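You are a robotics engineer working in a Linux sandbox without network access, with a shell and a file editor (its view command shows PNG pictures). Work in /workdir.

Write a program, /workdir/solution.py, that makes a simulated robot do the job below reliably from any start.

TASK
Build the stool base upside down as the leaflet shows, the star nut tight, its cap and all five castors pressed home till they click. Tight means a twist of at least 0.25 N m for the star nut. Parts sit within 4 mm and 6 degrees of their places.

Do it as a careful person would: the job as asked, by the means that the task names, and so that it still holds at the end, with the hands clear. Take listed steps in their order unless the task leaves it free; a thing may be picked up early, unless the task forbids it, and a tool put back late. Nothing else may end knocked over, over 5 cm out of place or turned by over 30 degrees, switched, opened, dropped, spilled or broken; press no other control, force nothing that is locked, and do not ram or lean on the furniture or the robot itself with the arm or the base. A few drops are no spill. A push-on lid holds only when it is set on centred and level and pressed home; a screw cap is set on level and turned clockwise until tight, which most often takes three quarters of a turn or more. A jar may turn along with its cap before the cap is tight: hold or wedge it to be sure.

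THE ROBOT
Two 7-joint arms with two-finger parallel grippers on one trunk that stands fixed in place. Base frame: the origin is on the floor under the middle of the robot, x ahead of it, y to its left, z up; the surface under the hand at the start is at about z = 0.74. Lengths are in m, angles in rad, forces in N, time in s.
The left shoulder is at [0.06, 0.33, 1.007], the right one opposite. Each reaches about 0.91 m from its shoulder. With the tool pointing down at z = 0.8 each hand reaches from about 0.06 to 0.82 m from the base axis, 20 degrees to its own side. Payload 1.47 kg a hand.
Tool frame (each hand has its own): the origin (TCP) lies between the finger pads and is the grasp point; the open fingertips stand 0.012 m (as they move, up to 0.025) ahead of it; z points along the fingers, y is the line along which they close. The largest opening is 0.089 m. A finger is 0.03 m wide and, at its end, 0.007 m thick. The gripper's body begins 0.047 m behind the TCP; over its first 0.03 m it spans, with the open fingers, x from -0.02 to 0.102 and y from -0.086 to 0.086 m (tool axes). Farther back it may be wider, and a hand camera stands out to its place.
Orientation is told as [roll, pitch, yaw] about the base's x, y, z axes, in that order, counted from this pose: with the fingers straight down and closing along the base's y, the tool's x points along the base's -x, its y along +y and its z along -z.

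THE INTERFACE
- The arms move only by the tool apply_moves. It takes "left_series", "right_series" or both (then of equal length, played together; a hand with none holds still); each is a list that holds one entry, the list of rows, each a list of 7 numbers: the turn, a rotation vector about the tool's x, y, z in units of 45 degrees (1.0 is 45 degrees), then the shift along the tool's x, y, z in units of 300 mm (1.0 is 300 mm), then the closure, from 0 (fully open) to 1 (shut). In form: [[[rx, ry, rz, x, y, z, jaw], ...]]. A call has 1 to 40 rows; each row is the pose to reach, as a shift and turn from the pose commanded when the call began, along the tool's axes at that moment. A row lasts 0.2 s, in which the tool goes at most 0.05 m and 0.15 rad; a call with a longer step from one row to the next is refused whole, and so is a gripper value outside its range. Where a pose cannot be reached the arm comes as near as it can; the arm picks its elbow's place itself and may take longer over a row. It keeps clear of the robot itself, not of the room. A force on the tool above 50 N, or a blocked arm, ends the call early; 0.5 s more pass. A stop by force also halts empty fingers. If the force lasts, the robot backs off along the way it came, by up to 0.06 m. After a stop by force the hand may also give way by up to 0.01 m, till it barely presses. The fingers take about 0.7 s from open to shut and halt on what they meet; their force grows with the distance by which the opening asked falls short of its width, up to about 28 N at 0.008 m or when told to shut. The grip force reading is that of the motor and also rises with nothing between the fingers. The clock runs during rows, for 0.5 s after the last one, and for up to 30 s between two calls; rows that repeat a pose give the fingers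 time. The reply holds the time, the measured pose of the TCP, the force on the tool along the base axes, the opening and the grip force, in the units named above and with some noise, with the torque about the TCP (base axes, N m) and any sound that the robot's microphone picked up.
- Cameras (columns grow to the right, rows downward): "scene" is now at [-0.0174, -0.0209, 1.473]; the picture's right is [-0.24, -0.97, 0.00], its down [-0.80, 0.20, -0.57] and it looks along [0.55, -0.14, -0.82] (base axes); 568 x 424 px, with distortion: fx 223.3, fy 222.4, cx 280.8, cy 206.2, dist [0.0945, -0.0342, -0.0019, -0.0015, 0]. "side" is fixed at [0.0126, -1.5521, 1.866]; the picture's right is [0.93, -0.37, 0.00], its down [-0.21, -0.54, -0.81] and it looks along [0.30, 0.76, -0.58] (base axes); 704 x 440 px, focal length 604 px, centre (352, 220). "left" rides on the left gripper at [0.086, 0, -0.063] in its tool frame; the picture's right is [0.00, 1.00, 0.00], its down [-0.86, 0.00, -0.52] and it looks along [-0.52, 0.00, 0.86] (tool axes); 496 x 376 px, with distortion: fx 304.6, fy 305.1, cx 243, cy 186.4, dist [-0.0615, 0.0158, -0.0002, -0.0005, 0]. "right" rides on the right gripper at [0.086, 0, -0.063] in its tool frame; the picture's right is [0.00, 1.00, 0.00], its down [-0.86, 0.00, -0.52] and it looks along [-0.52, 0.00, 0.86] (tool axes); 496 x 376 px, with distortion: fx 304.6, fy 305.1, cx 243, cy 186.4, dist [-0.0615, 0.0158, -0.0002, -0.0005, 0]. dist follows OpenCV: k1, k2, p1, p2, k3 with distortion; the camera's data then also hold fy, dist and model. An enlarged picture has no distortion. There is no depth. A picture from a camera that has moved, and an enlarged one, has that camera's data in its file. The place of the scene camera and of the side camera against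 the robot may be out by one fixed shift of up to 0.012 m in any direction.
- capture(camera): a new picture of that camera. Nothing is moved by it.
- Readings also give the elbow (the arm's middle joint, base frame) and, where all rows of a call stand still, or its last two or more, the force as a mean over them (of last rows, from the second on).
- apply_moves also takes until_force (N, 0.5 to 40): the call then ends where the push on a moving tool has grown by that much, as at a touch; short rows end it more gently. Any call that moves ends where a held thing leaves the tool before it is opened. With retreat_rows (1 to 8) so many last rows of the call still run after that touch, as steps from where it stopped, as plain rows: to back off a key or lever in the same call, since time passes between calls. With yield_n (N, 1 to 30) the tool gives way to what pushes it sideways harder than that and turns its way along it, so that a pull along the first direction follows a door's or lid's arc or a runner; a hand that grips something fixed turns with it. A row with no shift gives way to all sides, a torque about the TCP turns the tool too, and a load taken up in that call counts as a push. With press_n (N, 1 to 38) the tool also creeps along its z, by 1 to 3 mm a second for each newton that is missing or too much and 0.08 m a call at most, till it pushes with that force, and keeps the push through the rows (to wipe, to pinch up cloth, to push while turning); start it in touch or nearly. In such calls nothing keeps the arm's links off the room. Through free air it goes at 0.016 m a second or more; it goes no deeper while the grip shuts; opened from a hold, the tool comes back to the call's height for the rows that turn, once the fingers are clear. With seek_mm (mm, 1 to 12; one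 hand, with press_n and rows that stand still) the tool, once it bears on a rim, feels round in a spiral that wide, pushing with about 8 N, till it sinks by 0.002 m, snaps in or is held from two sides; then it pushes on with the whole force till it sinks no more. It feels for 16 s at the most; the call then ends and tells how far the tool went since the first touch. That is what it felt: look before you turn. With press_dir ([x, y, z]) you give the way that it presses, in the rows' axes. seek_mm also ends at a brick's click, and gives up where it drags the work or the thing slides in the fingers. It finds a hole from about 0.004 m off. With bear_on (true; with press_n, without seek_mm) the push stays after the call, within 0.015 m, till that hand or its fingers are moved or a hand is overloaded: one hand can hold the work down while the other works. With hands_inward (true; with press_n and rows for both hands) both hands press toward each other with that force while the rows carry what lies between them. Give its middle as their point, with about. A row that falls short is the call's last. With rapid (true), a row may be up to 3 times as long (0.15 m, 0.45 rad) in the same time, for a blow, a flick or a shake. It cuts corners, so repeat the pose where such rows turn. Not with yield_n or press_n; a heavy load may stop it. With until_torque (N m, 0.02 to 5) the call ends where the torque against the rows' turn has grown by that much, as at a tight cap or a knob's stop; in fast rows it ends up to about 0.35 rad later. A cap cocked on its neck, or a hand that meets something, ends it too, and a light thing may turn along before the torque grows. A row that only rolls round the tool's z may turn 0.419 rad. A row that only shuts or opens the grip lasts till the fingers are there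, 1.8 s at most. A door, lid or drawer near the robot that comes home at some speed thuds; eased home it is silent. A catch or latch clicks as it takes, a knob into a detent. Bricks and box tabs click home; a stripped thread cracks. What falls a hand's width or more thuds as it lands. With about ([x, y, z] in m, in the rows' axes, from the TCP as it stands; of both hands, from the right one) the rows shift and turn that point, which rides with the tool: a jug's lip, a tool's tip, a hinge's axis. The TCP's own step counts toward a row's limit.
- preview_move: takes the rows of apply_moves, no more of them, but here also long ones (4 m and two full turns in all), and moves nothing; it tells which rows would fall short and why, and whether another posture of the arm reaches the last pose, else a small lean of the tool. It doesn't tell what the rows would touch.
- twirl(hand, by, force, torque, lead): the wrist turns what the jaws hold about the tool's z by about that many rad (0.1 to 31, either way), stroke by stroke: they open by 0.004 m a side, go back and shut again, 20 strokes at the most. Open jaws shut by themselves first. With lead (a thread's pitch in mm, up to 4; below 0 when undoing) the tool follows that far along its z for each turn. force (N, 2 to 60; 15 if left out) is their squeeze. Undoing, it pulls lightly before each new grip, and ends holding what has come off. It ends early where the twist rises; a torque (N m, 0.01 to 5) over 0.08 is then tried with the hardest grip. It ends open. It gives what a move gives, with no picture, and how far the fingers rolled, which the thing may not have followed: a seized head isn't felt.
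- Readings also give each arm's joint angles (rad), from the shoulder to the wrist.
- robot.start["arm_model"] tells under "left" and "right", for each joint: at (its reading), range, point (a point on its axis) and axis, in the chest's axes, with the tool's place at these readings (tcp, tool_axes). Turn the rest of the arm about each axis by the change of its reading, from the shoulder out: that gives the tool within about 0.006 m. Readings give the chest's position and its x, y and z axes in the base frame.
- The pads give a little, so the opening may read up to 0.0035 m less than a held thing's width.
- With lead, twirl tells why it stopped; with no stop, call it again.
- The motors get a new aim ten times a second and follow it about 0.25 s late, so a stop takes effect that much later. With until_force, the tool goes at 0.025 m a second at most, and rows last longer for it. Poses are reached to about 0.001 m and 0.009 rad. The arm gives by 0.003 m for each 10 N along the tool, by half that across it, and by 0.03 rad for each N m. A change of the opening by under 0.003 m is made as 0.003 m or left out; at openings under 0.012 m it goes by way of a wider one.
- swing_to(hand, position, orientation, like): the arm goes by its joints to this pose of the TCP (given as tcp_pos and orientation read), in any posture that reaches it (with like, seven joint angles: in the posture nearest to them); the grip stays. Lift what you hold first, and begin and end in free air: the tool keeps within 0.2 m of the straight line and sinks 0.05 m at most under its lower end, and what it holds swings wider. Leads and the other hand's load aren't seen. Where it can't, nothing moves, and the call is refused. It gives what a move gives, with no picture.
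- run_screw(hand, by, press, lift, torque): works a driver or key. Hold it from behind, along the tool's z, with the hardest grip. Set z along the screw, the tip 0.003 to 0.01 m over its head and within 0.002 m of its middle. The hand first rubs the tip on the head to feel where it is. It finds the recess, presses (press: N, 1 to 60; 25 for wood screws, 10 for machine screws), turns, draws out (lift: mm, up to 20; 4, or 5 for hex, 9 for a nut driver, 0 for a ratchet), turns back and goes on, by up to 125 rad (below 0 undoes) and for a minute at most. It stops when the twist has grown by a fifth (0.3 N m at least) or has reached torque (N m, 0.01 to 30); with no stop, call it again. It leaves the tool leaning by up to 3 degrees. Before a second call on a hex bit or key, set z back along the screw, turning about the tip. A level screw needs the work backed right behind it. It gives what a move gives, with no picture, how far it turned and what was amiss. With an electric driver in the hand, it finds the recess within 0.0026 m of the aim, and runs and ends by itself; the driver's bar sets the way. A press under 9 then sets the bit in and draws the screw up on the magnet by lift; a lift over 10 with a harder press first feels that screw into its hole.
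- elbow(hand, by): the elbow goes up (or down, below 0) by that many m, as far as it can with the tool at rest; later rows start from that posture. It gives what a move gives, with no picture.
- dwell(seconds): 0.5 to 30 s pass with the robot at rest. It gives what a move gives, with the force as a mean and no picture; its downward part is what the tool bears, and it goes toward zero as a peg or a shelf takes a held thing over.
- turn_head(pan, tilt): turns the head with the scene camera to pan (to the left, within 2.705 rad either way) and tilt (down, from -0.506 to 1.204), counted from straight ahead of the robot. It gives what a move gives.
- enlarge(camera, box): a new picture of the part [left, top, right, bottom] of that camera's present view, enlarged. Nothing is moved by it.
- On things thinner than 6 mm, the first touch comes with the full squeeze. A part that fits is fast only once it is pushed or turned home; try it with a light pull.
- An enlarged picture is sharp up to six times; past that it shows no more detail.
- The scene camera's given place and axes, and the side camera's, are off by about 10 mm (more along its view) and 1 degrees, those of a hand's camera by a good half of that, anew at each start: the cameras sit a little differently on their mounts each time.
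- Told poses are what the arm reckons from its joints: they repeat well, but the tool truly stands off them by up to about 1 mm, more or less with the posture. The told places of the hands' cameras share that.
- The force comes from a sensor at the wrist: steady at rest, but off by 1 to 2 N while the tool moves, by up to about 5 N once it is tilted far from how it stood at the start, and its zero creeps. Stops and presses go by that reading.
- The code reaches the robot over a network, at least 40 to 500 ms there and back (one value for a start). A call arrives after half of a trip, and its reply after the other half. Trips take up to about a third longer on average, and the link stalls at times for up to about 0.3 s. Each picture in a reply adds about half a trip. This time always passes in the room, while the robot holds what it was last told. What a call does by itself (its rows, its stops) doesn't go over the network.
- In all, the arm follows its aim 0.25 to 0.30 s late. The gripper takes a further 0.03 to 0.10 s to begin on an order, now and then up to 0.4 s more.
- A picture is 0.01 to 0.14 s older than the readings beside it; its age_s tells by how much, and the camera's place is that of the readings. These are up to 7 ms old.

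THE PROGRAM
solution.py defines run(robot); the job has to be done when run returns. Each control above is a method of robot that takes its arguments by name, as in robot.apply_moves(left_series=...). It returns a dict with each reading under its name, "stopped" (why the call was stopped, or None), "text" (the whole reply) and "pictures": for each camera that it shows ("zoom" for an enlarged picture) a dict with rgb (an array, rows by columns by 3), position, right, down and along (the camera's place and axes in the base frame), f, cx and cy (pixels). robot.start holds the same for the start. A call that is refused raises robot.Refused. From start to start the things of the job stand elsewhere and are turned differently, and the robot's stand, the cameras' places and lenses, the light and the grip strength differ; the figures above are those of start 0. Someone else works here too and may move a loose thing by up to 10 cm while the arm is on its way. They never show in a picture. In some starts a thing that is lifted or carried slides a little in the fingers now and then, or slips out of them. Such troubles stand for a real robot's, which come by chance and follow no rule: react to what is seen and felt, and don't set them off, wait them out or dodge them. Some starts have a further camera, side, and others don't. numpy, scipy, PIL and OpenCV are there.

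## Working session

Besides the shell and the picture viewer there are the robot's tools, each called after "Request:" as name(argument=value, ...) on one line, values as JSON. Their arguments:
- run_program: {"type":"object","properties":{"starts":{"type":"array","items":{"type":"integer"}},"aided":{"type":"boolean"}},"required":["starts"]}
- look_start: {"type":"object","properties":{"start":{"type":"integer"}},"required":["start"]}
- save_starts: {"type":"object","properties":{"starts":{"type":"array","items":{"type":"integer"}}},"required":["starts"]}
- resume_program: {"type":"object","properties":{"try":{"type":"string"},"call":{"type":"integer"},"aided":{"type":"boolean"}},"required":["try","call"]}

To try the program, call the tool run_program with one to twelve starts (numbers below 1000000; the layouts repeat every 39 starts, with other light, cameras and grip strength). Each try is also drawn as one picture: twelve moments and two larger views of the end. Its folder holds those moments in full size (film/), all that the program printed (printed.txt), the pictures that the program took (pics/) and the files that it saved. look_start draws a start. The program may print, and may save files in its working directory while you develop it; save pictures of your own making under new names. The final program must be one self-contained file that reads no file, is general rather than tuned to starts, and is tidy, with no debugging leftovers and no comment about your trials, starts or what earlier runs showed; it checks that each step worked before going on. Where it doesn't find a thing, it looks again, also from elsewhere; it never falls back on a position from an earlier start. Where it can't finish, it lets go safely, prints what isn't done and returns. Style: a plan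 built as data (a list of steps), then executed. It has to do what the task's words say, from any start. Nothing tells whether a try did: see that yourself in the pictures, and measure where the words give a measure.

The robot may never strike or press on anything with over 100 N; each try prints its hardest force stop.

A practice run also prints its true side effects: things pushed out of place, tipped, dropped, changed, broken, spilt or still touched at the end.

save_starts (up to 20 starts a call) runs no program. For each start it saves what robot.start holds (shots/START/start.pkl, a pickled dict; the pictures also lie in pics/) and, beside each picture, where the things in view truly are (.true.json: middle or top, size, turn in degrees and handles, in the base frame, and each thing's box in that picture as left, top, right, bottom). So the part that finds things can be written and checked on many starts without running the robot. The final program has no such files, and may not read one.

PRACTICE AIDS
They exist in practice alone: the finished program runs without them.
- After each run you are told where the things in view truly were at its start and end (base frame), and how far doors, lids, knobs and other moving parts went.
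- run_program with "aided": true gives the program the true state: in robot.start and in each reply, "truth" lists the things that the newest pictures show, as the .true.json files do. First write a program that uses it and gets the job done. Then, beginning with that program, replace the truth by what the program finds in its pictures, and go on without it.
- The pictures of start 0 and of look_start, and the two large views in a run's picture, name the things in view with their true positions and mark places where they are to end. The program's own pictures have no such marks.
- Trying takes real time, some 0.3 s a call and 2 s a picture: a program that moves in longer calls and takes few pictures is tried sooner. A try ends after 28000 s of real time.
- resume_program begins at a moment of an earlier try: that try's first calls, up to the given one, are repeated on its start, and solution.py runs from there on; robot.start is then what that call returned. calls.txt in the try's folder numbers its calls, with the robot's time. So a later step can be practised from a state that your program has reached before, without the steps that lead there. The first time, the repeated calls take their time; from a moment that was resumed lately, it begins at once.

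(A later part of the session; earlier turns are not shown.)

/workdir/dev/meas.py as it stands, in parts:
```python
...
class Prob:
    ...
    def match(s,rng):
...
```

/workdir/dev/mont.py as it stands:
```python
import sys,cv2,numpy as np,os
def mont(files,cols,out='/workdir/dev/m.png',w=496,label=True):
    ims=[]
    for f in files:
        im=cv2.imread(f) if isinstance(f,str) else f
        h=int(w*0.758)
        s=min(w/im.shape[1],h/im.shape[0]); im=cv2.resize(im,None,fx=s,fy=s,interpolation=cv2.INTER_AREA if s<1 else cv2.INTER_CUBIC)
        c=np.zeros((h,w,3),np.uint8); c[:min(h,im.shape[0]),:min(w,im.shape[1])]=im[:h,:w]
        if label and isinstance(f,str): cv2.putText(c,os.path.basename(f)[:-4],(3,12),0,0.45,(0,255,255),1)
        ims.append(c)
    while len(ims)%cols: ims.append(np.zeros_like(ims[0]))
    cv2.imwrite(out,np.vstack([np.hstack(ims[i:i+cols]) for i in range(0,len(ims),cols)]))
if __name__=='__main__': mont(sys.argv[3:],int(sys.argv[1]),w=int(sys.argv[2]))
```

```bash
cd /workdir/dev; cat src/60_seeing.py src/70_handling.py
```

```text
# --------------------------------------------------------------------------------------------- seeing

SURVEY = {"left": [(0.42, 0.12), (0.70, 0.12), (0.70, 0.40), (0.42, 0.40)],
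          "right": [(0.42, -0.48), (0.70, -0.48), (0.70, -0.18), (0.42, -0.18)]}
SURVEY_VARIANTS = [(0, 0, 0), (0.03, -0.04, 8 * DEG), (-0.05, 0.04, -8 * DEG)]
STRAIGHT_DOWN = 31 * DEG        # the lean at which a hand's camera looks straight down
IN_FINGERS = np.array([1.2 * MM, 1.2 * MM, 1.2 * MM, 1 * DEG, 4 * DEG, 3 * DEG])
SHIFTED = np.array([5 * MM, 5 * MM, 0.3 * MM, 0.05 * DEG, 0.05 * DEG, 3 * DEG])
SIDEWAYS = np.array([0.003 * MM, 3 * MM, 2 * MM, 0.02 * DEG, 0.02 * DEG, 0.02 * DEG])


class Lookout:
    """The two arms, and what their cameras have shown of the bench."""

    def __init__(self, robot):
        self.readings = dict(robot.start)
        self.arms = [Arm(robot, name, self.readings) for name in HANDS]
        self.bench = Bench(0.74)
        self.calibrated = False
        self.surveys = 0
        self.mirages = []       # things that a closer look did not find; the next survey passes them over

    def terrain(self, *but, extra=()):
        return Terrain(self.bench, *but, *[arm.load for arm in self.arms], extra=extra)

    def other(self, arm):
        return self.arms[arm is self.arms[0]]

    def nearest_arm(self, thing):
        return min(self.arms, key=lambda arm: length(arm.chain.points[0] - thing.middle))

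    def park(self, arm):
        if apart(arm.pose, arm.rest) > 0.02:
            arm.travel(arm.rest, self.terrain())

    def travel(self, arm, goal):
        self.park(self.other(arm))
        arm.travel(goal, self.terrain())

    def viewpoints(self, arm, point, distance, *but):
        """Tool poses from which the camera sees a point freely, the directions of sight, and their costs."""
        terrain = self.terrain(*but)
        poses = np.array([camera_on(point, distance, yaw * DEG, lean * DEG)
                          for yaw in range(0, 360, 30) for lean in (45, 31, 15, 0, -15)])
        sights = (poses @ CAMERA_MOUNT)[:, :3, 2]
        joints, costs = arm.reach(poses, terrain, 0.03)
        costs += self.terrain().crowding(shift(z=-0.015) @ poses, [WIDEST]) + 0.8 * length(sights[:, :2])
        rays = point - sights[:, None] * np.linspace(0.015, distance, 30)[:, None]
        costs += 2.0 * (rays[..., 2] < terrain.maps[6][cells(rays)]).any(1)
        return poses, sights, costs + 0.12 * length(joints - arm.read("joint angles"))

    def close_views(self, arm, point, radius, count, *but):
        """Close pictures of a point and a radius round it, from different sides; none if it is out of reach."""
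        arm.open_wide()
        poses, sights, costs = self.viewpoints(arm, point, 0.17 + 0.5 * radius, *but)
        if np.isinf(costs.min()):
            poses, sights, costs = self.viewpoints(arm, point, 0.30, *but)
        views = []
        while len(views) < count and np.isfinite(costs.min()):
            best = costs.argmin()
            self.travel(arm, poses[best])
            views.append(arm.look(point, radius + 0.02))
            costs = costs + 6 * np.clip(0.65 - length(sights - sights[best]), 0, 1)
        return views

    def two_views(self, thing, arm=None):
        return self.close_views(arm or self.nearest_arm(thing), thing.middle, thing.kind.shape.radius, 2, thing)

    def photograph_bench(self):
        """Pictures of the whole bench, each time from other places."""
        views = []
        ahead, aside, lean = SURVEY_VARIANTS[self.surveys % len(SURVEY_VARIANTS)]
        self.surveys += 1
        for arm in self.arms:
            self.park(self.other(arm))
            arm.open_wide()
            for x, y in SURVEY[arm.name]:
                self.travel(arm, camera_on([x + ahead, y + aside, self.bench.level], 0.42, 0.0, STRAIGHT_DOWN + lean))
                views.append(arm.look())
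            if arm.lens.bench_hue is None:
                arm.lens.bench_hue = learn_bench_hue(views[-4:], self.bench.level)
        return views

    def calibrate_camera(self, arm, survey):
        """Sees the hub from all sides, and works out from that how the camera sits on the hand."""
        hub = self.bench.hub
        poses, _, costs = self.viewpoints(arm, hub.middle, 0.21, hub)
        offsets = (poses @ CAMERA_MOUNT)[:, :3, :3].reshape(len(poses), -1)
        views = [view for view in survey if view.lens is arm.lens and view.shows(view.project(hub.middle), 40)]
        novelty = np.full(len(poses), 2.5)
        for _ in range(5):
            best = np.argmin(np.where(costs < 3.5, costs, np.inf) * 0.3 - novelty)
            novelty = np.minimum(novelty, length(offsets - offsets[best]) + length(poses[:, :3, 2] - poses[best, :3, 2]))
            self.travel(arm, poses[best])
            views.append(arm.look(hub.middle, 0.095))
        guesses = [lifted(hub.pose, z * MM) @ turn(Z, yaw * DEG) for z in (-14, -7, 0, 7, 14) for yaw in (-3, 0, 3)]
        fits = [(view, *locate(alone(HUB), guesses, [view], 0.04, LEVEL, keep=2)) for view in views]
        for view, pose, agreement in fits:
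            debug_fit("cal", [view], [(HUB, pose)])
        good = [(view, pose) for view, pose, agreement in fits if agreement > 0.45]
        if len(good) < 4:
            raise Trouble("the hub was not seen well enough to calibrate on")
        error, pose, misses = calibrate(*zip(*good), self.bench.level)
        debug("calibration", arm.name, (difference(np.eye(4), error) * 1000).round(1), pose[:3, 3], misses.round(1), np.round([f[2] for f in fits], 2))
        if np.sort(misses)[-2] > 2.0:
            raise Trouble("the views of the hub disagree")
        arm.lens.error, hub.pose = error, pose
        return pose[2, 3]

    def get_bearings(self):
        """Surveys the bench and calibrates both cameras."""
        bench = self.bench
        views = self.photograph_bench()
        bench.things = []
        bench.find_top(views, 25)
        for name in ("leaflet", "hub"):
            bench.find(KINDS[name], views, calibrated=False)
        bench.level = np.mean([self.calibrate_camera(arm, views) for arm in self.arms[::-1]])
        bench.hub.pose[2, 3], bench.hub.sure = bench.level, True
        bench.find_top(views, 8)
        self.calibrated = True
        self.take_stock(views, [bench.hub])

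    def take_stock(self, views, known):
        """Finds all but the known things, and looks closer at what matches poorly."""
        bench = self.bench
        bench.things, mirages, self.mirages = known, self.mirages, []
        for _ in range(3):
            for kind in KINDS.values():
                bench.find(kind, views, mirages)
            doubtful = [thing for thing in bench.things if thing.free and not thing.sure and thing.score < 0.75]
            unreal = [thing for thing in doubtful if not self.examine(thing)]
            if not unreal:
                return
            mirages += unreal
            bench.things = [thing for thing in bench.things if thing not in unreal]

    def find_base(self, views):
        """Finds the hub with all that is fitted to it, which may have been moved."""
        bench = self.bench
        members = [(thing.kind.shape, thing.place) for thing in bench.assembly()]
        near = facing(views, bench.hub.middle)
        pose, agreement = fit(members, bench.hub.pose, near, RESTING)
        guesses = [bench.hub.pose @ turn(Z, yaw * DEG) for yaw in range(-60, 61, 2)]
        moved, better = locate(members, guesses, near, 0.11, RESTING)
        debug("resurvey", (difference(bench.hub.pose, pose) * 1000).round(1), agreement, (difference(bench.hub.pose, moved) * 1000).round(1), better)
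        if max(agreement, better) < 0.3:
            raise Trouble("the base was not found again")
        pose = moved if better > agreement + 0.03 else pose
        if length(difference(bench.hub.pose, pose) * [1, 1, 0, 0, 0, 0.12]) > 2.5 * MM:
            bench.move_assembly(pose)

    def examine(self, thing, arm=None):
        """Looks closely at a loose thing and finds how it lies; tells whether it is there."""
        kind, bench = thing.kind, self.bench
        views = self.two_views(thing, arm)
        if not views:
            return False
        members, others = alone(kind.shape), bench.bodies(thing)
        x, y = thing.middle[:2]
        yaws = heading(thing.pose[:3, 0]) + LEG_YAWS if kind.name == "leg" else None
        pose, agreement = locate(members, bench.guesses(kind, x, y, thing, yaws=yaws), views, 0.015, RESTING, others)
        debug("examine", kind.name, carry(pose, kind.middle), round(tilt_of(pose) / DEG), agreement)
        leaning = [fit(members, start, views, LOOSE, others) for start in (pose, thing.pose)]
        if agreement < 0.62:
            guesses = [kind.resting(way, x, y, level) for way in kind.any_way(pose) for level in bench.supports(x, y, thing)]
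            leaning += [locate(members, guesses, order, 0.022, LOOSE, others, 8) for order in (views, views[::-1])]
        free, better = best_of(leaning, members, views, others)
        rise = np.abs(carry(free, kind.shape.corners) - carry(pose, kind.shape.corners))[:, 2].max()
        debug("   leaning", carry(free, kind.middle), round(tilt_of(free) / DEG), better, rise)
        if better > agreement + 0.05 and rise > 2.5 * MM:
            pose, agreement = free, better
        debug_fit("exam", views, [(kind.shape, pose)], others)
        if agreement > 0.45:
            thing.pose, thing.sure = pose, True
        return agreement > 0.45

    def make_sure(self, thing, arm=None):
        if not thing.sure and not self.examine(thing, arm):
            self.mirages.append(thing)
            raise Trouble(f"the {thing.name} is not where it was seen")

    def see_core(self, view):
        """Corrects the pose of the base by its hub, plate and washer; the plate hides how the hub is turned."""
        bench = self.bench
        core = [thing for thing in bench.assembly() if thing.name in ("hub", "plate", "washer")]
        members, others = [(thing.kind.shape, thing.place) for thing in core], bench.bodies(*core)
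        freedom = SHIFTED * [1, 1, 1, 1, 1, 0.002 if bench.fitted("plate") else 1]
        pose, agreement = fit(members, bench.hub.pose, [view], freedom, others)
        debug("core", (difference(bench.hub.pose, pose) * 1000).round(2), agreement)
        debug_fit("base", [view], [(s, pose @ p) for s, p in members], others)
        if agreement < 0.4:
            raise Trouble("the base is not where it was seen")
        bench.move_assembly(pose)

    def see_leg(self, leg, views, side_on=False):
        """Corrects the place of a fitted leg, which has some play in its slot; side on, a picture shows no depth."""
        members, others = alone(LEG), self.bench.bodies(leg)
        axes = turn(Z, heading(carry(leg.pose, SOCKET) - views[0].pose[:3, 3]))[:3, :3]
        fits = [fit(members, leg.pose, views, SIDEWAYS if side_on else SHIFTED, others, axes=axes)]
        if not side_on:
            guesses = [leg.pose @ turn(Z, yaw * DEG) for yaw in range(-4, 5)]
            fits.append(locate(members, guesses, views, 0.01, SHIFTED, others, 2))
        pose, agreement = best_of(fits, members, views, others)
        debug("leg", (difference(leg.pose, pose) * 1000).round(2), np.array([f[1] for f in fits]))
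        debug_fit("leg", views, [(LEG, pose)], others)
        if agreement < 0.35:
            raise Trouble("a leg is not where it was fitted")
        leg.pose, leg.place = pose, inv(self.bench.hub.pose) @ pose

    def see_socket(self, place, view, side_on):
        """The place of a castor, as corrected by a picture of its socket."""
        root = carry(self.bench.hub.pose @ place, STEM_ROOT)
        leg = min(self.bench.all("leg"), key=lambda leg: length(carry(leg.pose, SOCKET) - root))
        self.see_leg(leg, [view], side_on)
        return shift(*carry(leg.place, SOCKET) - carry(place, STEM_ROOT)) @ place

    def see_seat(self, thing, place, views):
        """Looks for a part on its way into a place; if it is there, it counts as fitted as it stands."""
        kind, bench = thing.kind, self.bench
        mouth = shift(*MOUTH[kind.name])
        members, others = [(kind.shape, inv(mouth))], bench.bodies(thing)
        seat = bench.hub.pose @ place @ mouth
        guesses = [lifted(seat, height) @ turn(Z, yaw) for height in np.arange(0, ENTRY[kind.name], 2.5 * MM)
                   for yaw in ((-2 * DEG, 0, 2 * DEG) if kind.name == "leg" else kind.yaws(UPRIGHT, 9))]
        play = (2.5 if kind.name == "castor" else 1.0 if kind.name == "leg" or len(views) > 1 else 0.2) * MM
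        freedom = np.array([play, play, 8 * MM, *np.multiply([1, 4, 15] if kind.name == "leg" else [0.1, 0.1, 15], DEG)])
        axes = seat[:3, :3]
        starts = [seat, *slide(members, guesses, views[0], 1.3 * MM + play, others)[:4]] if views else [seat]
        pose, agreement = best_of([fit(members, start, views, freedom, others, axes=axes) for start in starts],
                                  members, views, others)
        off = pose[:3, 3] - seat[:3, 3]
        debug("seat", kind.name, (off * 1000).round(2), tilt_of(pose) / DEG, agreement)
        debug_fit("seat", views, [(kind.shape, pose @ inv(mouth))], others)
        if agreement < 0.42 or length(off[:2]) > 3 * MM + play or not -3 * MM - play < off[2] < ENTRY[kind.name] - 1 * MM:
            return False
        thing.pose = pose @ inv(mouth)
        thing.place = inv(bench.hub.pose) @ thing.pose
        return True

    def see_load(self, arm, view):
        """Corrects the pose of the load in the fingers, where the picture shows it clearly otherwise."""
        thing, others = arm.load, self.bench.bodies(arm.load)
        members, axes = alone(thing.kind.shape), view.tool[:3, :3]
        size = min(1.0, thing.kind.shape.radius / 0.05) ** 2        # a small thing shows little of its tilt
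        freedom = IN_FINGERS * [1, 1, 1, size, size, size]
        kept = fit(members, thing.pose, [view], freedom / 1000, others, (0.7,))[1]
        fits = [(thing.pose, kept + 0.02), fit(members, thing.pose, [view], freedom, others, axes=axes)]
        if max(agreement for _, agreement in fits) < 0.62:
            slips = [([x * MM, 0, z * MM], Y * angle) for x in (-5, 0, 5) for z in (0, 5, 10) for angle in (-12, 0, 12)]
            slips += [([0, 0, 0], X * angle) for angle in (-24, -17, -10, 10, 17, 24)]
            for step, angles in slips:
                slid = shift(*axes @ step) @ turned_at(thing.pose, turn(axes @ angles, DEG), carry(view.tool, 0.01 * Z))
                pose, agreement = fit(members, slid, [view], freedom, others, axes=axes)
                fits.append((pose, agreement - 0.08))
        pose, agreement = max(fits, key=lambda item: item[1])
        debug("load", (difference(view.tool, pose @ inv(arm.hold)) * 1000).round(2), agreement, kept)
        debug_fit("load", [view], [(thing.kind.shape, pose)], others)
        if agreement < 0.38:
            raise Trouble(f"the {thing.name} is not in the fingers as it was taken")
        thing.pose, arm.hold = pose, inv(view.tool) @ pose


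# ------------------------------------------------------------------------------------------- handling

FEELING_HEIGHT = 0.06       # under this height over its goal, a hand goes down by feel


class Handler(Lookout):
    """Picks things up and puts them down."""

    def __init__(self, robot):
        super().__init__(robot)
        self.site = None

    def look_at_load(self, arm):
        view = arm.look(arm.load.middle, arm.load.kind.shape.radius + 0.012)
        self.see_load(arm, view)
        return view

    def close_on(self, arm, thing, grasp):
        """Goes down from over a thing and pinches it; on a washer that lies flat, the tips slide on its ground."""
        goal = thing.pose @ grasp.tool
        arm.jaw = 1 - grasp.opening / WIDEST
        arm.glide(backed(goal, FEELING_HEIGHT - 0.01), settle=3)
        grazing = thing.name == "washer" and carry(grasp.tool, [0, 0, finger_reach(grasp.width)])[2] > 0
        if arm.move(goal, 0.005, until_force=6)["stopped"] and apart(arm.pose, goal) > 2.5 * MM:
            raise Trouble(f"the fingers met something on their way down to the {thing.name}")
        if grazing:
            arm.press(2.5, 6)
            arm.jaw = 1.0
            arm.press(2.5, 8)
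        else:
            arm.set_gap(0.0)
        if abs(arm.gap + 1 * MM - grasp.width) > 5 * MM:
            raise Trouble(f"the fingers did not close on the {thing.name}")

    def pick(self, plan):
        arm, thing, grasp = plan.arm, plan.thing, plan.grasp
        debug("pick", thing.name, arm.name, "cost", plan.cost, "lean", lean_of(thing.pose @ grasp.tool) / DEG, lean_of(grasp.tool) / DEG, "slope", (thing.pose @ grasp.tool)[2, 1], "open", grasp.opening, carry(inv(grasp.tool), np.zeros(3)))
        arm.open_wide()
        self.travel(arm, backed(thing.pose @ grasp.tool, FEELING_HEIGHT))
        view = arm.look(thing.middle, thing.kind.shape.radius + 0.012)
        pose, agreement = fit(alone(thing.kind.shape), thing.pose, [view], SHIFTED, self.bench.bodies(thing))
        debug("hover", (difference(thing.pose, pose) * 1000).round(2), agreement)
        debug_fit("hover", [view], [(thing.kind.shape, pose)], self.bench.bodies(thing))
        if agreement < 0.4:
            raise Trouble(f"the {thing.name} is no longer where it was")
        thing.pose = pose
        self.bench.bad_grips.append(pose @ grasp.tool)
        self.close_on(arm, thing, grasp)
        arm.load, arm.hold = thing, inv(arm.pose) @ thing.pose
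        arm.glide(lifted(arm.pose, 0.035), 0.008)
        self.look_at_load(arm)
        self.bench.bad_grips.pop()
        self.draw_in(arm)

    def draw_in(self, arm):
        """Brings a load that hangs near an edge of the bench further in, just clear of what lies there."""
        spot = arm.load.middle[:2]
        inner = GRID[self.bench.inside(SAFE_MARGIN)]
        step = inner[length(inner - spot).argmin()] - spot
        way = np.array([shift(*share * step) @ arm.pose for share in np.linspace(0, 1, 12)])
        rise = max(0.0, 0.008 - self.terrain().headroom(way, arm.bulk(), (10,)).min())
        if length(step) > 0.02 and rise < 0.04 and np.isfinite(arm.reach([lifted(way[-1], rise)], self.terrain(), CRUISE)[1][0]):
            if rise > 1 * MM:
                arm.glide(lifted(way[0], rise), 0.015, 0)
            arm.glide(lifted(way[-1], rise), 0.02, 0)

    def release(self, arm):
        """Opens the fingers a little, the lower one staying where it is, and draws them away."""
        line = arm.pose[:3, 1]
        arm.load, arm.jaw = None, max(0.0, 1 - (arm.gap + 9 * MM) / WIDEST)
        arm.move(shift(*4.5 * MM * line * line[2]) @ arm.pose, settle=2)
        arm.glide(backed(arm.pose, 0.05), 0.015, 0)

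    def set_down(self, arm, goal, anyhow=False):
        """Lowers the load by feel and lets go of it; anyhow, also where it bears on something too early."""
        thing = arm.load
        goal = grounded(thing.kind.shape, goal, self.bench.level)
        self.travel(arm, lifted(goal @ inv(arm.hold), FEELING_HEIGHT))
        with suppress(Trouble):
            self.look_at_load(arm)
        tool = goal @ inv(arm.hold)
        arm.move(lifted(tool, FEELING_HEIGHT - 0.01), 0.01, 0)
        if not arm.move(lifted(tool, 0.008), 0.005, 0, until_force=4)["stopped"]:
            arm.move(lifted(tool, -0.003), 0.0015, until_force=3)
        if arm.pose[2, 3] - tool[2, 3] > 0.012 and not anyhow:
            self.bench.things.append(Thing(thing.kind, goal))
            raise Trouble(f"the {thing.name} met something on its way down")
        thing.pose, thing.sure = goal, False
        self.release(arm)

    def set_aside(self, thing, useful=None):
        """Moves a thing to a roomy place, the right way up if it can; tells whether there was a way.

        useful tells of a pose whether a thing that lies well already is worth moving there.
        """
        self.make_sure(thing)
        for goals, costs in spare_places(self.bench, self.arms, thing, self.site):
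            for _ in range(5):
                plan = plan_transfer(self.arms, thing, goals, self.terrain(thing), False, costs)
                if plan is None:
                    break
                goal = goals[plan.goal]
                debug("aside", thing.name, thing.middle, "->", carry(goal, thing.kind.middle), tilt_of(goal) / DEG)
                if not (useful and thing.lies_well) or useful(grounded(thing.kind.shape, goal, self.bench.level)):
                    self.pick(plan)
                    self.set_down(plan.arm, goal)
                    return True
                costs = costs + 20 * (length(goals[:, :2, 3] - goal[:2, 3]) < 0.06)
        return False

    def shift_away(self, thing, useful=None):
        """Sets a thing aside, or else a neighbour that hinders the fingers."""
        neighbours = sorted((other for other in self.bench.things if other.free and other is not thing and
                             (footprint([other.body]) & footprint([thing.body], 0.08)).any()),
                            key=lambda other: length(other.middle - thing.middle))
        if not self.set_aside(thing, useful) and not any(map(self.set_aside, neighbours)):
            raise Trouble(f"there is no way to take hold of the {thing.name}")

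    def put_back(self, arm):
        """Gets rid of the load, at a roomy place."""
        terrain = self.terrain()
        for goals, costs in spare_places(self.bench, self.arms, arm.load, self.site):
            tools = shift(z=SHORT_DROP) @ goals @ inv(arm.hold)
            usable = np.flatnonzero(lean_of(tools) < MOST_LEAN)[:600]
            if len(usable):
                costs = (costs + lean_of(tools))[usable] + terrain.crowding(tools[usable], (arm.gap, arm.gap + 9 * MM))
                costs += arm.reach(tools[usable], terrain, CRUISE)[1]
                if np.isfinite(costs.min()):
                    return self.set_down(arm, goals[usable[costs.argmin()]], anyhow=True)
        raise Trouble(f"there is no room to put down the {arm.load.name}")

    def free_hands(self):
        """Lets go of what stands on the bench, lifts both hands and puts down what they carry."""
        for arm in self.arms:
            if not arm.load and arm.jaw == 1:
                arm.set_gap(arm.gap + 9 * MM)
            if arm.pose[2, 3] < self.bench.level + 0.16:
                arm.move((lifted if arm.load else backed)(arm.pose, 0.06), 0.01)
            if not arm.load:
                arm.unwind()
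        for arm in sorted(self.arms, key=lambda arm: arm.pose[2, 3]):
            if not arm.load:
                self.park(arm)
        for arm in self.arms:
            if arm.load:
                self.put_back(arm)
```

```bash
cd /workdir/dev; cat src/80_steps.py src/90_run.py
```

```text
# ---------------------------------------------------------------------------------------------- steps

PUSH_FITS = ("cap", "castor")
GONE_IN = {"leg": 2, "plate": 2, "washer": 12, "nut": 15, "cap": 4.5, "castor": 15}      # mm over its place
NUT_PITCH = 1.5             # mm
NUT_TWIST = 0.45            # N m; the job asks for 0.25 at least


class Job(Handler):
    """The steps of the work."""

    def __init__(self, robot):
        super().__init__(robot)
        self.under_way = None       # the part that is being fitted, and its place

    def make_room(self):
        """One move toward a clear site with the hub in its middle."""
        bench, hub = self.bench, self.bench.hub
        self.make_sure(hub)
        if self.site is None:
            self.site = choose_site(bench, self.arms)
        arrived = apart(self.site, hub.pose) < 0.008 and tilt_of(hub.pose) < 2 * DEG
        hindrances = [thing for thing in in_the_way(bench, self.site) if thing.name != "leg"]
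        hindrances += [] if arrived else in_the_way(bench, self.site, hub_only=True)
        if hindrances:
            self.shift_away(hindrances[0])
        elif arrived:
            hub.place = np.eye(4)
        else:
            goals = [self.site @ turn(Z, 72 * DEG * k) for k in range(5)]
            plan = plan_transfer(self.arms, hub, goals, self.terrain(hub), False)
            if plan is None:
                return self.shift_away(hub)
            self.pick(plan)
            self.set_down(plan.arm, goals[plan.goal])
            self.make_sure(hub, plan.arm)

    def blockers(self, name, places, *but):
        """For each of some places, the loose things that lie where a part of this kind would be, or under it."""
        hub, skin = self.bench.hub.pose, skin_of(KINDS[name].shape)
        grounds = [(thing, footprint([thing.body], 0.006)) for thing in self.bench.things if thing.free and thing not in but]
        return [[thing for thing, ground in grounds if ground[cells(carry(hub @ place, skin))].any()] for place in places]

    def plan_fitting(self, thing, pose=None):
        """The best transfer of a part to a place in the assembly, and that place; with a pose, as if it lay so."""
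        part = thing if pose is None else replace(thing, pose=pose)
        if part.name == "castor" and not part.lies_well:    # only on its side does it show just where its stem is
            return None
        places = places_for(part.name, self.bench)
        if part.name in ("leg", "castor"):
            places = [place for place, others in zip(places, self.blockers(part.name, places, thing)) if not others]
        plan = plan_transfer(self.arms, part, [self.bench.hub.pose @ place for place in places], self.terrain(thing), True)
        debug("plan", thing.name, part.middle, plan and plan.cost)
        return (plan, places[plan.goal]) if plan else None

    def choose_part(self, name):
        """The next part of a kind, seen from close by, with its transfer and place where it can be fitted as it lies."""
        bench = self.bench
        parts = sorted((thing for thing in bench.all(name) if thing.free), key=lambda thing: apart(thing.pose, bench.hub.pose))
        if not parts:
            raise Trouble(f"no {name} was found")
        choices = []
        for part in parts:
            choices += filter(None, [self.plan_fitting(part)])
            if choices and choices[-1][0].cost < (4.5 if name == "castor" else 3):
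                break
        plan, place = min(choices, key=lambda choice: choice[0].cost, default=(None, None))
        part = plan.thing if plan else parts[0]
        if part.sure:
            return part, plan, place
        self.make_sure(part, plan and plan.arm)
        return self.choose_part(name)

    def clear_way(self, part):
        """One move toward fitting a part: a slot is cleared, or the part is laid where a fit grip can be had."""
        blockers = self.blockers("leg", places_for("leg", self.bench))
        if blockers and all(blockers):
            self.shift_away(min(blockers, key=len)[0])
        else:
            self.shift_away(part, lambda pose: self.plan_fitting(part, pose))

    def line_up(self, arm, place):
        """Corrects the load over its place in the assembly, till it is 2 mm from entering; returns that place."""
        thing, hub = arm.load, self.bench.hub
        mouth, entry = MOUTH[thing.name], ENTRY[thing.name]
        for height in (0.008, 0.002, 0.002, 0.002):
            view = arm.look(carry(hub.pose @ place, mouth) + [0, 0, entry], 0.09 if thing.name in ("plate", "castor") else 0.05)
            self.see_load(arm, view)
            if thing.name == "castor":
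                place = self.see_socket(place, view, side_on=True)
            else:
                self.see_core(view)
            if thing.name != "leg":
                place = spun_like(place, inv(hub.pose) @ thing.pose, mouth)
            goal = lifted(hub.pose @ place, entry + height)
            miss = carry(thing.pose, mouth) - carry(goal, mouth)
            debug("line up", (miss * 1000).round(2), (difference(goal, thing.pose)[3:] / DEG).round(2))
            if length(miss[:2]) < 0.5 * MM and abs(miss[2]) < 1 * MM and length(difference(goal, thing.pose)[3:]) < 1 * DEG:
                break
            arm.glide(goal @ inv(arm.hold), 0.01, 2)
        return place

    def miss_of(self, thing, place):
        """How far the mouth of a part is from where it is to be."""
        return carry(thing.pose, MOUTH[thing.name]) - carry(self.bench.hub.pose @ place, MOUTH[thing.name])

    def height_over(self, thing, place):
        return self.miss_of(thing, place)[2]

    def lower(self, arm, place):
        """Lets the load down toward its place till it bears on something; tells whether it has gone in."""
        thing = arm.load
        overhang = -carry(inv(arm.hold), hand_points(30)[0])[:, 2].min()
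        beyond = -max(overhang, 0) - 1.5 * MM if thing.name == "washer" else 2 * MM
        arm.move(lifted(arm.pose, -self.height_over(thing, place) - beyond), 0.002, until_force=4)
        miss = self.miss_of(thing, place)
        debug("short", miss * 1000)
        return miss[2] < GONE_IN[thing.name] * MM and length(miss[:2]) < 4.5 * MM

    def insert(self, arm, place):
        """Lets the load into its place, feeling for the way in where it bears on a rim; returns that place."""
        thing = arm.load
        self.travel(arm, lifted(self.bench.hub.pose @ place @ inv(arm.hold), ENTRY[thing.name] + 0.02))
        for _ in range(3):
            place = self.line_up(arm, place)
            arm.sounds = ""
            if self.lower(arm, place):
                return place
            arm.seek()
            if arm.clicked or self.lower(arm, place):
                return place
            arm.glide(lifted(arm.pose, ENTRY[thing.name] + 0.015 - self.height_over(thing, place)), 0.005)
        raise Trouble(f"the {thing.name} did not go in")

    def fit_part(self, name):
        """Brings one part into the assembly, clears its way, or presses down one that is in but not home."""
        for thing in self.bench.fitted(name):
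            if not thing.home:
                return self.press_down(thing)
        thing, plan, place = self.choose_part(name)
        if plan is None:
            return self.clear_way(thing)
        arm = plan.arm
        if name == "castor":
            for view in self.close_views(arm, carry(self.bench.hub.pose @ place, STEM_ROOT), 0.03, 1):
                place = self.see_socket(place, view, side_on=False)
        self.pick(plan)
        self.under_way = thing, place
        place = self.insert(arm, place)
        if name in PUSH_FITS:
            for force in (18, 28, 38):
                if not arm.clicked and self.height_over(thing, place) > -3 * MM:
                    arm.press(force, 5)
                    debug("short", self.height_over(thing, place))
            arm.press(2, 5)
        thing.clicked = arm.clicked
        self.release(arm)
        self.confirm(thing, place, [arm.look(thing.middle, thing.kind.shape.radius + 0.02)])
        self.under_way = None

    def confirm(self, thing, place, views):
        """Checks in pictures that a part is in its place, and whether it is home there."""
        if not self.see_seat(thing, place, views):
            raise Trouble(f"the {thing.name} is not seen in its place")
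        height = self.height_over(thing, place)
        thing.home = thing.clicked and height < 5 * MM if thing.name in PUSH_FITS else thing.name != "nut" and height < 3.3 * MM
        if thing.home:
            thing.place = place if thing.name == "leg" else spun_like(place, thing.place, MOUTH[thing.name])
            thing.pose = self.bench.hub.pose @ thing.place
        if thing.home and thing.name == "leg":
            self.see_leg(thing, views)
        debug_state(self, thing.name + "_done")

    def press_down(self, thing):
        """Presses on a fitted part from above with the fingertips; plate and washer are pressed beside the stud."""
        gap = 0.016 if thing.name in ("plate", "washer") else 0.0
        spot = {"leg": [-45, 0, 35.2], "castor": [6, 0, 25], "plate": [0, 0, 13], "washer": [0, 0, 2], "cap": [0, 0, 12]}
        point = carry(thing.pose, np.multiply(spot[thing.name], MM)) + (finger_reach(gap) + 0.03) * Z
        yaws = np.arange(0, 360, 30 if thing.kind.period == 0 else 180) * DEG + heading(thing.pose[:3, 0])
        tools = np.array([tool_at(point, yaw, lean * DEG) for yaw in yaws for lean in (0, 12, 24)])
        terrain = self.terrain()
        costs = [arm.reach(tools, terrain, 0.03)[1] + terrain.crowding(tools, [gap]) + 4 * lean_of(tools) for arm in self.arms]
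        hand, best = np.unravel_index(np.argmin(costs), np.shape(costs))
        if np.isinf(np.min(costs)):
            raise Trouble(f"no hand gets over the {thing.name}")
        arm, tool = self.arms[hand], tools[best]
        tool = shift(*finger_reach(gap) * (-Z - tool[:3, 2])) @ tool
        self.travel(arm, tool)
        arm.set_gap(gap)
        arm.sounds = ""
        if not arm.move(lifted(tool, -0.04), 0.003, until_force=3)["stopped"]:
            raise Trouble(f"the fingers did not meet the {thing.name}")
        for force in (24, 38) if thing.name in PUSH_FITS else (12,):
            if not arm.clicked:
                arm.press(force, 6)
        arm.glide(lifted(arm.pose, 0.04), 0.01)
        place = home_place(thing)
        self.under_way, thing.place, thing.clicked = (thing, place), None, True
        self.confirm(thing, place, self.two_views(thing, arm))
        self.under_way = None
        if not thing.home:
            thing.place, thing.sure = (thing.place, True) if thing.name in PUSH_FITS else (None, False)
            raise Trouble(f"the {thing.name} does not go home")

    def tighten(self):
        """One hand holds a leg while the other screws the nut down till it is tight."""
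        bench = self.bench
        nut = bench.fitted("nut")[0]
        place = home_place(nut)
        turner, yaw, leg, grasp = plan_tightening(bench, self.arms)
        holder = self.other(turner)
        for arm in self.arms:
            arm.open_wide()

        def over_nut(height, yaw):
            return tool_at(bench.hub.pose[:3, 3] * [1, 1, 0] + (nut.pose[2, 3] + finger_reach(0.042) + 2.5 * MM + height) * Z, yaw)

        def see_nut():
            view = turner.look(nut.middle, 0.06)
            self.see_core(view)
            if not self.see_seat(nut, place, [view]):
                raise Trouble("the nut is not seen on the stud")
            return self.height_over(nut, place)

        self.travel(turner, over_nut(0.03, yaw))
        around = self.terrain(extra=[(TURNING_HAND, bench.hub.pose)])
        holder.travel(lifted(leg.pose @ grasp.tool, FEELING_HEIGHT), around)
        self.see_leg(leg, [holder.look(leg.middle, 0.1)])
        self.close_on(holder, leg, grasp)
        height, tight = see_nut(), False
        for _ in range(5):
            turner.jaw = 1 - 0.056 / WIDEST
            yaw = heading(turner.pose[:3, 0])
            turner.glide(over_nut(0.02, yaw), 0.02, 3)
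            if turner.move(over_nut(0, yaw), 0.004, until_force=6)["stopped"]:
                raise Trouble("the fingers met something on their way down to the nut")
            angle = min(31.0, 2 * np.pi * (max(height, 0) / MM / NUT_PITCH + 1))
            reply = turner.call("twirl", hand=turner.name, by=float(angle), force=15, torque=NUT_TWIST, lead=NUT_PITCH)
            turner.jaw = 1 - turner.gap / WIDEST
            turner.move(lifted(turner.pose, 0.03), 0.01)
            turner.unwind()
            height = see_nut()
            if "torque asked" in (reply["stopped"] or ""):
                tight = height < 3 * MM
                break
        self.release(holder)
        holder.travel(holder.rest, around)
        if not tight:
            raise Trouble("the nut did not come down tight")
        nut.place, nut.home = home_place(nut), True
        bench.move_assembly(bench.hub.pose)
        debug_state(self, "tight")

    def recover(self):
        """Frees the hands and finds everything anew, also a part that may have come to rest in its place."""
        self.free_hands()
        if not self.calibrated:
            return
        bench, views = self.bench, self.photograph_bench()
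        if bench.fitted("hub"):
            self.find_base(views)
        if self.under_way:
            (thing, place), self.under_way = self.under_way, None
            thing.pose, thing.place = bench.hub.pose @ place, None
            self.see_seat(thing, place, self.two_views(thing))
        self.site = bench.hub.pose if bench.fitted("leg") else None
        self.take_stock(views, bench.assembly() if bench.fitted("leg") else [])


# ----------------------------------------------------------------------------------------------- plan

@dataclass(frozen=True)
class Step:
    title: str
    action: callable        # does the step, or one part of it
    done: callable          # tells whether all of it is done


def all_home(name):
    return lambda job: sum(thing.home for thing in job.bench.fitted(name)) == KINDS[name].count


def fit_one(name):
    return lambda job: job.fit_part(name)


PLAN = [
    Step("find the parts", Job.get_bearings, lambda job: job.calibrated),
    Step("set the hub where the base has room", Job.make_room, lambda job: bool(job.bench.fitted("hub"))),
    Step("drop the five legs into the hub", fit_one("leg"), all_home("leg")),
    Step("lay the clamp plate over the stud", fit_one("plate"), all_home("plate")),
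    Step("lay the washer on the plate", fit_one("washer"), all_home("washer")),
    Step("set the star nut on the stud", fit_one("nut"), lambda job: bool(job.bench.fitted("nut"))),
    Step("screw the star nut tight", Job.tighten, all_home("nut")),
    Step("press the cap home", fit_one("cap"), all_home("cap")),
    Step("press the five castors home", fit_one("castor"), all_home("castor")),
]
SETBACKS = (Trouble, ValueError, IndexError, cv2.error)     # the last three come of pictures that show too little
MOST_TROUBLES = 7       # in a row
MOST_TIME = 4500        # s


def execute(job):
    """Works through the plan, and takes up again a step that failed; returns the steps that are left."""
    troubles, shaken = 0, False
    while troubles <= MOST_TROUBLES and job.readings["t"] < MOST_TIME:
        step = next((step for step in PLAN if not step.done(job)), None)
        if step is None:
            break
        try:
            if shaken:
                job.recover()
                shaken = False
            else:
                debug_state(job, step.title.replace(" ", "_")[:16])
                step.action(job)
                troubles = 0
        except SETBACKS as trouble:
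            print(f"{step.title}: {trouble}")
            debug("TROUBLE", step.title, trouble, "" if isinstance(trouble, Trouble) else __import__("traceback").format_exc())
            troubles, shaken = troubles + 1, True
    return [step for step in PLAN if not step.done(job)]


def withdraw(job):
    """Leaves both hands empty and clear of the work; a load that finds no place is let down where it is."""
    for attempt in range(4):
        try:
            for arm in job.arms:
                if arm.load and attempt > 1:
                    arm.move(lifted(arm.pose, job.bench.level - arm.pose[2, 3]), 0.01, until_force=4)
                    job.release(arm)
            job.free_hands()
            for arm in job.arms:
                job.park(arm)
            return
        except SETBACKS as trouble:
            print(f"withdrawing: {trouble}")


def run(robot):
    job = debug_start(robot)
    try:
        left = execute(job)
        debug_state(job, "end")
        withdraw(job)
        print("not done: " + "; ".join(step.title for step in left) if left else "all steps are done")
    except Exception:
        import traceback; debug(traceback.format_exc()); print(traceback.format_exc()[-500:])
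```

```bash
cd /workdir/dev; cp -r src src_old6; cat dv.py t_side.py sh.py lg.py; ls /workdir; ls /workdir/runs 2>/dev/null | tail -30
```

```text
import glob,pickle,time,os
for _f in sorted(glob.glob('/workdir/dev/src/*.py')): exec(compile(open(_f).read(),_f,'exec'))
from mont import mont
def pk(f,lens,gap=0.0889):
    z=pickle.load(open(f,'rb'));v=View(z['pictures']['zoom'],lens,gap);v.truth=z.get('truth',[]);return v
def overlay(v,bodies,others=(),s=1,gamma=0.7,crop=None):
    im=(255*(v.rgb[:,:,::-1]/255)**gamma).astype(np.uint8).copy()
    if s!=1: im=cv2.resize(im,None,fx=s,fy=s,interpolation=cv2.INTER_CUBIC)
    px=np.zeros((0,2))
    if bodies:
        _,px,_=visible_edges(v,bodies,others)
        for p in px: cv2.circle(im,tuple((((p+.5)*s-.5)*16).astype(int)),8,(0,255,0),-1,cv2.LINE_AA,4)
    if crop and len(px):
        c=(px.min(0)+px.max(0))/2*s;r=max((px.max(0)-px.min(0))*[1,1.32])*s*crop/2
        im=cv2.getRectSubPix(im,(int(2*r),int(2*r/1.32)),tuple(map(float,c)))
    return im
def vv(run,n):
    z=pickle.load(open(f'{run}/v{n:04d}.pkl','rb'));p=dict(z['picture']);p['rgb']=cv2.imdecode(p['rgb'],1)
    v=View(p,Lens([z.get('offset',np.zeros(6))],z['error'],z['hue']),z['gap']);v.truth=z['truth'];v.number=n;v.hand=z['hand'];return v
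def show(run,ns,cols=3,w=496,s=1,gamma=0.7,raw=False):
    ims=[]
    for n in ns:
        v=vv(run,n);bodies=[];others=[]
        for f in sorted(glob.glob(f'{run}/f{n:04d}_*.pkl')):
            z=pickle.load(open(f,'rb'));bodies+=[(KINDS[a].shape,p) for a,p in z['bodies']]
        im=overlay(v,[] if raw else bodies,s=s,gamma=gamma);cv2.putText(im,str(n),(3,14),0,0.5,(0,255,255),1);ims.append(im)
    mont(ims,cols,w=w)
from dv import *
np.set_printoptions(precision=3,suppress=True,linewidth=200)
def load(run,tag):
    return debug_restore(None,pickle.load(open(sorted(glob.glob(f'/workdir/runs/{run}/s*{tag}*.pkl'))[-1],'rb')))
def tell(plan,goal):
    if not plan: print('   none');return
    pk=plan.thing.pose@plan.grasp.tool; pl=goal@plan.grasp.tool
    print('  ',plan.arm.name,'cost',round(plan.cost,2),'pick lean',round(lean_of(pk)/DEG),'slope',round(pk[2,1],2),'place lean',round(lean_of(pl)/DEG),'slope',round(pl[2,1],2),'tilt',round(tilt_of(goal)/DEG),'at',goal[:3,3],'tcp in thing',plan.grasp.tool[:3,3]*1000,'w',round(plan.grasp.width*1000,1))
def aside(job,t):
    t0=time.time()
    for goals,costs in spare_places(job.bench,job.arms,t,job.site):
        plan=plan_transfer(job.arms,t,goals,job.terrain(t),False,costs);print(' aside',len(goals),round(time.time()-t0,1),'s');tell(plan,plan and goals[plan.goal])
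        if plan: return plan,goals
if __name__=='__main__':
  for run in ('015_start44','015_start42','015_start45'):
    job=load(run,'end');b=job.bench
    for t in b.things:
        if t.name=='leg' and t.free:
            print(run,t.middle,round(tilt_of(t.pose)/DEG));t0=time.time();r=job.plan_fitting(t);print(round(time.time()-t0,1),'s');aside(job,t)
import sys
from dv import *
run=sys.argv[1]
if not os.path.isdir(run): run=sorted(glob.glob(f'/workdir/runs/*{run}'))[-1]
ns=[int(a) for a in sys.argv[2:] if a.isdigit()]
o=dict(a.split('=') for a in sys.argv[2:] if '=' in a)
show(run,ns,cols=int(o.get('c',3)),w=int(o.get('w',496)),s=int(o.get('s',1)),raw='raw' in o,gamma=float(o.get('g',0.7)))
import sys,glob,re,os
run=sys.argv[1]
if not os.path.isdir(run): run=sorted(glob.glob(f'/workdir/runs/*{run}'))[-1]
a=int(sys.argv[2]) if len(sys.argv)>2 else 0; b=int(sys.argv[3]) if len(sys.argv)>3 else 10**9
mode=sys.argv[4] if len(sys.argv)>4 else 'n'   # a: all calls, n: only notable calls
n=0
for l in open(run+'/log.txt'):
    l=l.rstrip(); m=re.match(r'\s+#(\d+)',l)
    if m: n=int(m.group(1))
    if not a<=n<=b: continue
    if m:
        if mode!='a' and not ('{' in l or 'stopped' in l or "['" in l or '["' in l): continue
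        l=l.strip().replace('the force on the tool changed by as much as was asked; the commanded pose now lies on the row\'s line, as ','').replace(', ',' ')
        l=re.sub(r"'press_dir': \[.*?\]",'',l)
    print(re.sub(r' +',' ',l)[:int(os.environ.get('W',230))])
dev
pics
runs
shots
solution.py
start0
016_start83
016_start84
016_start89
017_start0
018_start0
019_start0
020_start118
020_start120
020_start121
020_start122
020_start123
020_start126
020_start135
020_start136
020_start146
020_start148
020_start152
020_start153
021_start163
021_start164
021_start168
021_start169
021_start170
021_start171
021_start172
021_start176
021_start177
021_start178
021_start179
021_start182
```

```bash
cd /workdir/dev; for r in 170 172 176; do echo == $r; grep -n "TROUBLE\|^load" /workdir/runs/021_start$r/log.txt | awk -F: '{print}' | grep -B2 TROUBLE | cut -c1-200 | head -40; done
```

```text
== 170
79:load [ 0.43 -0.1  -0.33 -5.86  2.84  0.2 ] 0.8433 0.7309
84:load [ -0.24   0.16   0.14   5.58   5.18 -13.6 ] 0.8463 0.5479
106:TROUBLE drop the five legs into the hub the leg is no longer where it was 
--
988:load [ -0.54  -0.21   0.28  -7.59 -24.74  12.59] 0.5253 0.4414
993:load [-0. -0.  0.  0. -0.  0.] 0.5051 0.4851
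998:TROUBLE press the five castors home the right hand did not get where it was sent (out of reach) 
1007:load [ 0. -0.  0. -0.  0. -0.] 0.4908 0.4708
1068:load [  0.45   0.4    0.27 -18.52  17.2    9.15] 0.7677 0.3524
1072:TROUBLE press the five castors home the castor slipped out of the fingers 
1110:TROUBLE press the five castors home there is no way to take hold of the castor 
1145:TROUBLE press the five castors home there is no way to take hold of the castor 
1177:TROUBLE press the five castors home there is no way to take hold of the castor 
1210:TROUBLE press the five castors home there is no way to take hold of the castor 
1244:TROUBLE press the five castors home there is no way to take hold of the castor 
1276:TROUBLE press the five castors home there is no way to take hold of the castor 
== 172
97:load [ -1.43   0.02   0.98  -1.48  -5.27 -12.44] 0.7585 0.4094
115:load [ 1.2  -0.96  2.22  8.73 -2.08 36.97] 0.1779 0.0774
116:TROUBLE set the hub where the base has room the hub is not in the fingers as it was taken 
118:TROUBLE set the hub where the base has room there is no room to put down the hub 
119:TROUBLE set the hub where the base has room there is no room to put down the hub 
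120:TROUBLE set the hub where the base has room there is no room to put down the hub 
121:TROUBLE set the hub where the base has room there is no room to put down the hub 
122:TROUBLE set the hub where the base has room there is no room to put down the hub 
123:TROUBLE set the hub where the base has room there is no room to put down the hub 
124:TROUBLE set the hub where the base has room there is no room to put down the hub 
== 176
99:load [   3.14    1.24    5.7     7.78 -280.17  -61.84] 0.1809 0.1226
100:TROUBLE set the hub where the base has room the castor is not in the fingers as it was taken 
--
961:load [ 0.  0.  0. -0.  0. -0.] 0.8336 0.8136
966:load [ 0.  0. -0.  0. -0. -0.] 0.8417 0.8217
1170:TROUBLE press the five castors home no free way for the left hand 
1227:TROUBLE press the five castors home the left hand did not get where it was sent (out of reach) 
1437:TROUBLE press the five castors home no free way for the left hand 
1493:TROUBLE press the five castors home the left hand did not get where it was sent (out of reach) 
1551:TROUBLE press the five castors home the left hand did not get where it was sent (out of reach) 
1609:TROUBLE press the five castors home the left hand did not get where it was sent (out of reach) 
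1665:TROUBLE press the five castors home the left hand did not get where it was sent (out of reach) 
1723:TROUBLE press the five castors home the left hand did not get where it was sent (out of reach) 
```

```bash
cd /workdir/dev; cat > t_loadstat.py <<'E'
import glob,re,sys
import numpy as np
rows=[]
for run in sorted(glob.glob('/workdir/runs/02[01]_*')):
    n=0;name=None
    for l in open(run+'/log.txt'):
        m=re.match(r'\s+#(\d+)',l)
        if m: n=int(m.group(1))
        if l.startswith('pick'): name=l.split()[1]
        if l.startswith('load'):
            a=l.split(']')[1].split();v=l.split('[')[1].split(']')[0].split()
            rows.append((run.split('/')[-1],n,name,float(a[0]),float(a[1]),np.array(v,float)))
for k in ['hub','leg','plate','washer','nut','cap','castor']:
    a=np.array([r[3] for r in rows if r[2]==k]);print(k,len(a),np.percentile(a,[0,1,5,25,50,95]).round(2))
for r in rows:
    if r[3]<0.58: print(*r[:5],r[5].round(0))
E
python3 t_loadstat.py | head -90
```

```text
hub 47 [0.18 0.46 0.8  0.82 0.84 0.87]
leg 523 [0.44 0.6  0.67 0.71 0.74 0.8 ]
plate 105 [0.65 0.66 0.7  0.74 0.77 0.82]
washer 106 [0.55 0.6  0.65 0.72 0.76 0.83]
nut 111 [0.57 0.7  0.72 0.76 0.78 0.82]
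cap 105 [0.62 0.65 0.67 0.73 0.8  0.87]
castor 554 [0.17 0.51 0.62 0.73 0.77 0.83]
020_start120 220 leg 0.5397 0.2912 [  1.   1.   1. 129. -16.  -9.]
020_start121 500 castor 0.5654 0.2246 [   5.   -0.    3.   -2. -231.   -7.]
020_start121 592 castor 0.5666 0.4535 [ 1. -0.  1. -0. 88. -4.]
020_start121 615 castor 0.539 0.4103 [ 1. -0. -0.  1.  0. 34.]
020_start121 619 castor 0.5651 0.5213 [ 0. -0.  0.  3.  5. 21.]
020_start122 701 castor 0.5319 0.5119 [0. 0. 0. 0. 0. 0.]
020_start123 241 leg 0.4403 0.3441 [  4.   4.  -2.  -2.  30. -26.]
020_start123 245 leg 0.5607 0.5386 [-2.  0. -0.  3. 19. -2.]
020_start123 605 castor 0.5135 0.3742 [-0.  0.  0. -1. 14. 11.]
020_start123 609 castor 0.558 0.538 [-0.  0.  0. -0.  0.  0.]
020_start126 205 castor 0.5067 0.2368 [  2.   1.  -0.   6.  12. -68.]
020_start126 209 castor 0.5637 0.5437 [ 0.  0.  0. -0.  0. -0.]
020_start136 461 washer 0.5539 0.1607 [ 1. -0. 12.  0. -1.  0.]
020_start152 59 castor 0.5776 0.5576 [ 0.  0.  0.  0. -0.  0.]
020_start152 596 castor 0.543 0.2111 [ 0.  0. -1. 11.  7.  2.]
021_start163 620 nut 0.5722 0.3247 [  0.  -0.  -1.   2.   8. -37.]
021_start170 515 castor 0.4003 0.1731 [-13.   1.  14.   2.  87. -46.]
021_start170 578 castor 0.4622 0.1021 [  -3.    1.    1.  -23. -267.  -70.]
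021_start170 583 castor 0.5253 0.4414 [ -1.  -0.   0.  -8. -25.  13.]
021_start170 585 castor 0.5051 0.4851 [-0. -0.  0.  0. -0.  0.]
021_start170 593 castor 0.4908 0.4708 [ 0. -0.  0. -0.  0. -0.]
021_start172 75 hub 0.1779 0.0774 [ 1. -1.  2.  9. -2. 37.]
021_start176 61 castor 0.1809 0.1226 [   3.    1.    6.    8. -280.  -62.]
021_start176 64 castor 0.1711 0.09895 [ -0.   1.  -1.  -6. -80.  18.]
021_start179 54 castor 0.5789 0.3195 [-0. -0. -0. -6.  7. -5.]
021_start179 202 leg 0.4764 0.4564 [ 0. -0. -0. -0.  0.  0.]
021_start179 208 leg 0.5499 0.4885 [ 6.  2. -6. 11. 48.  4.]
```

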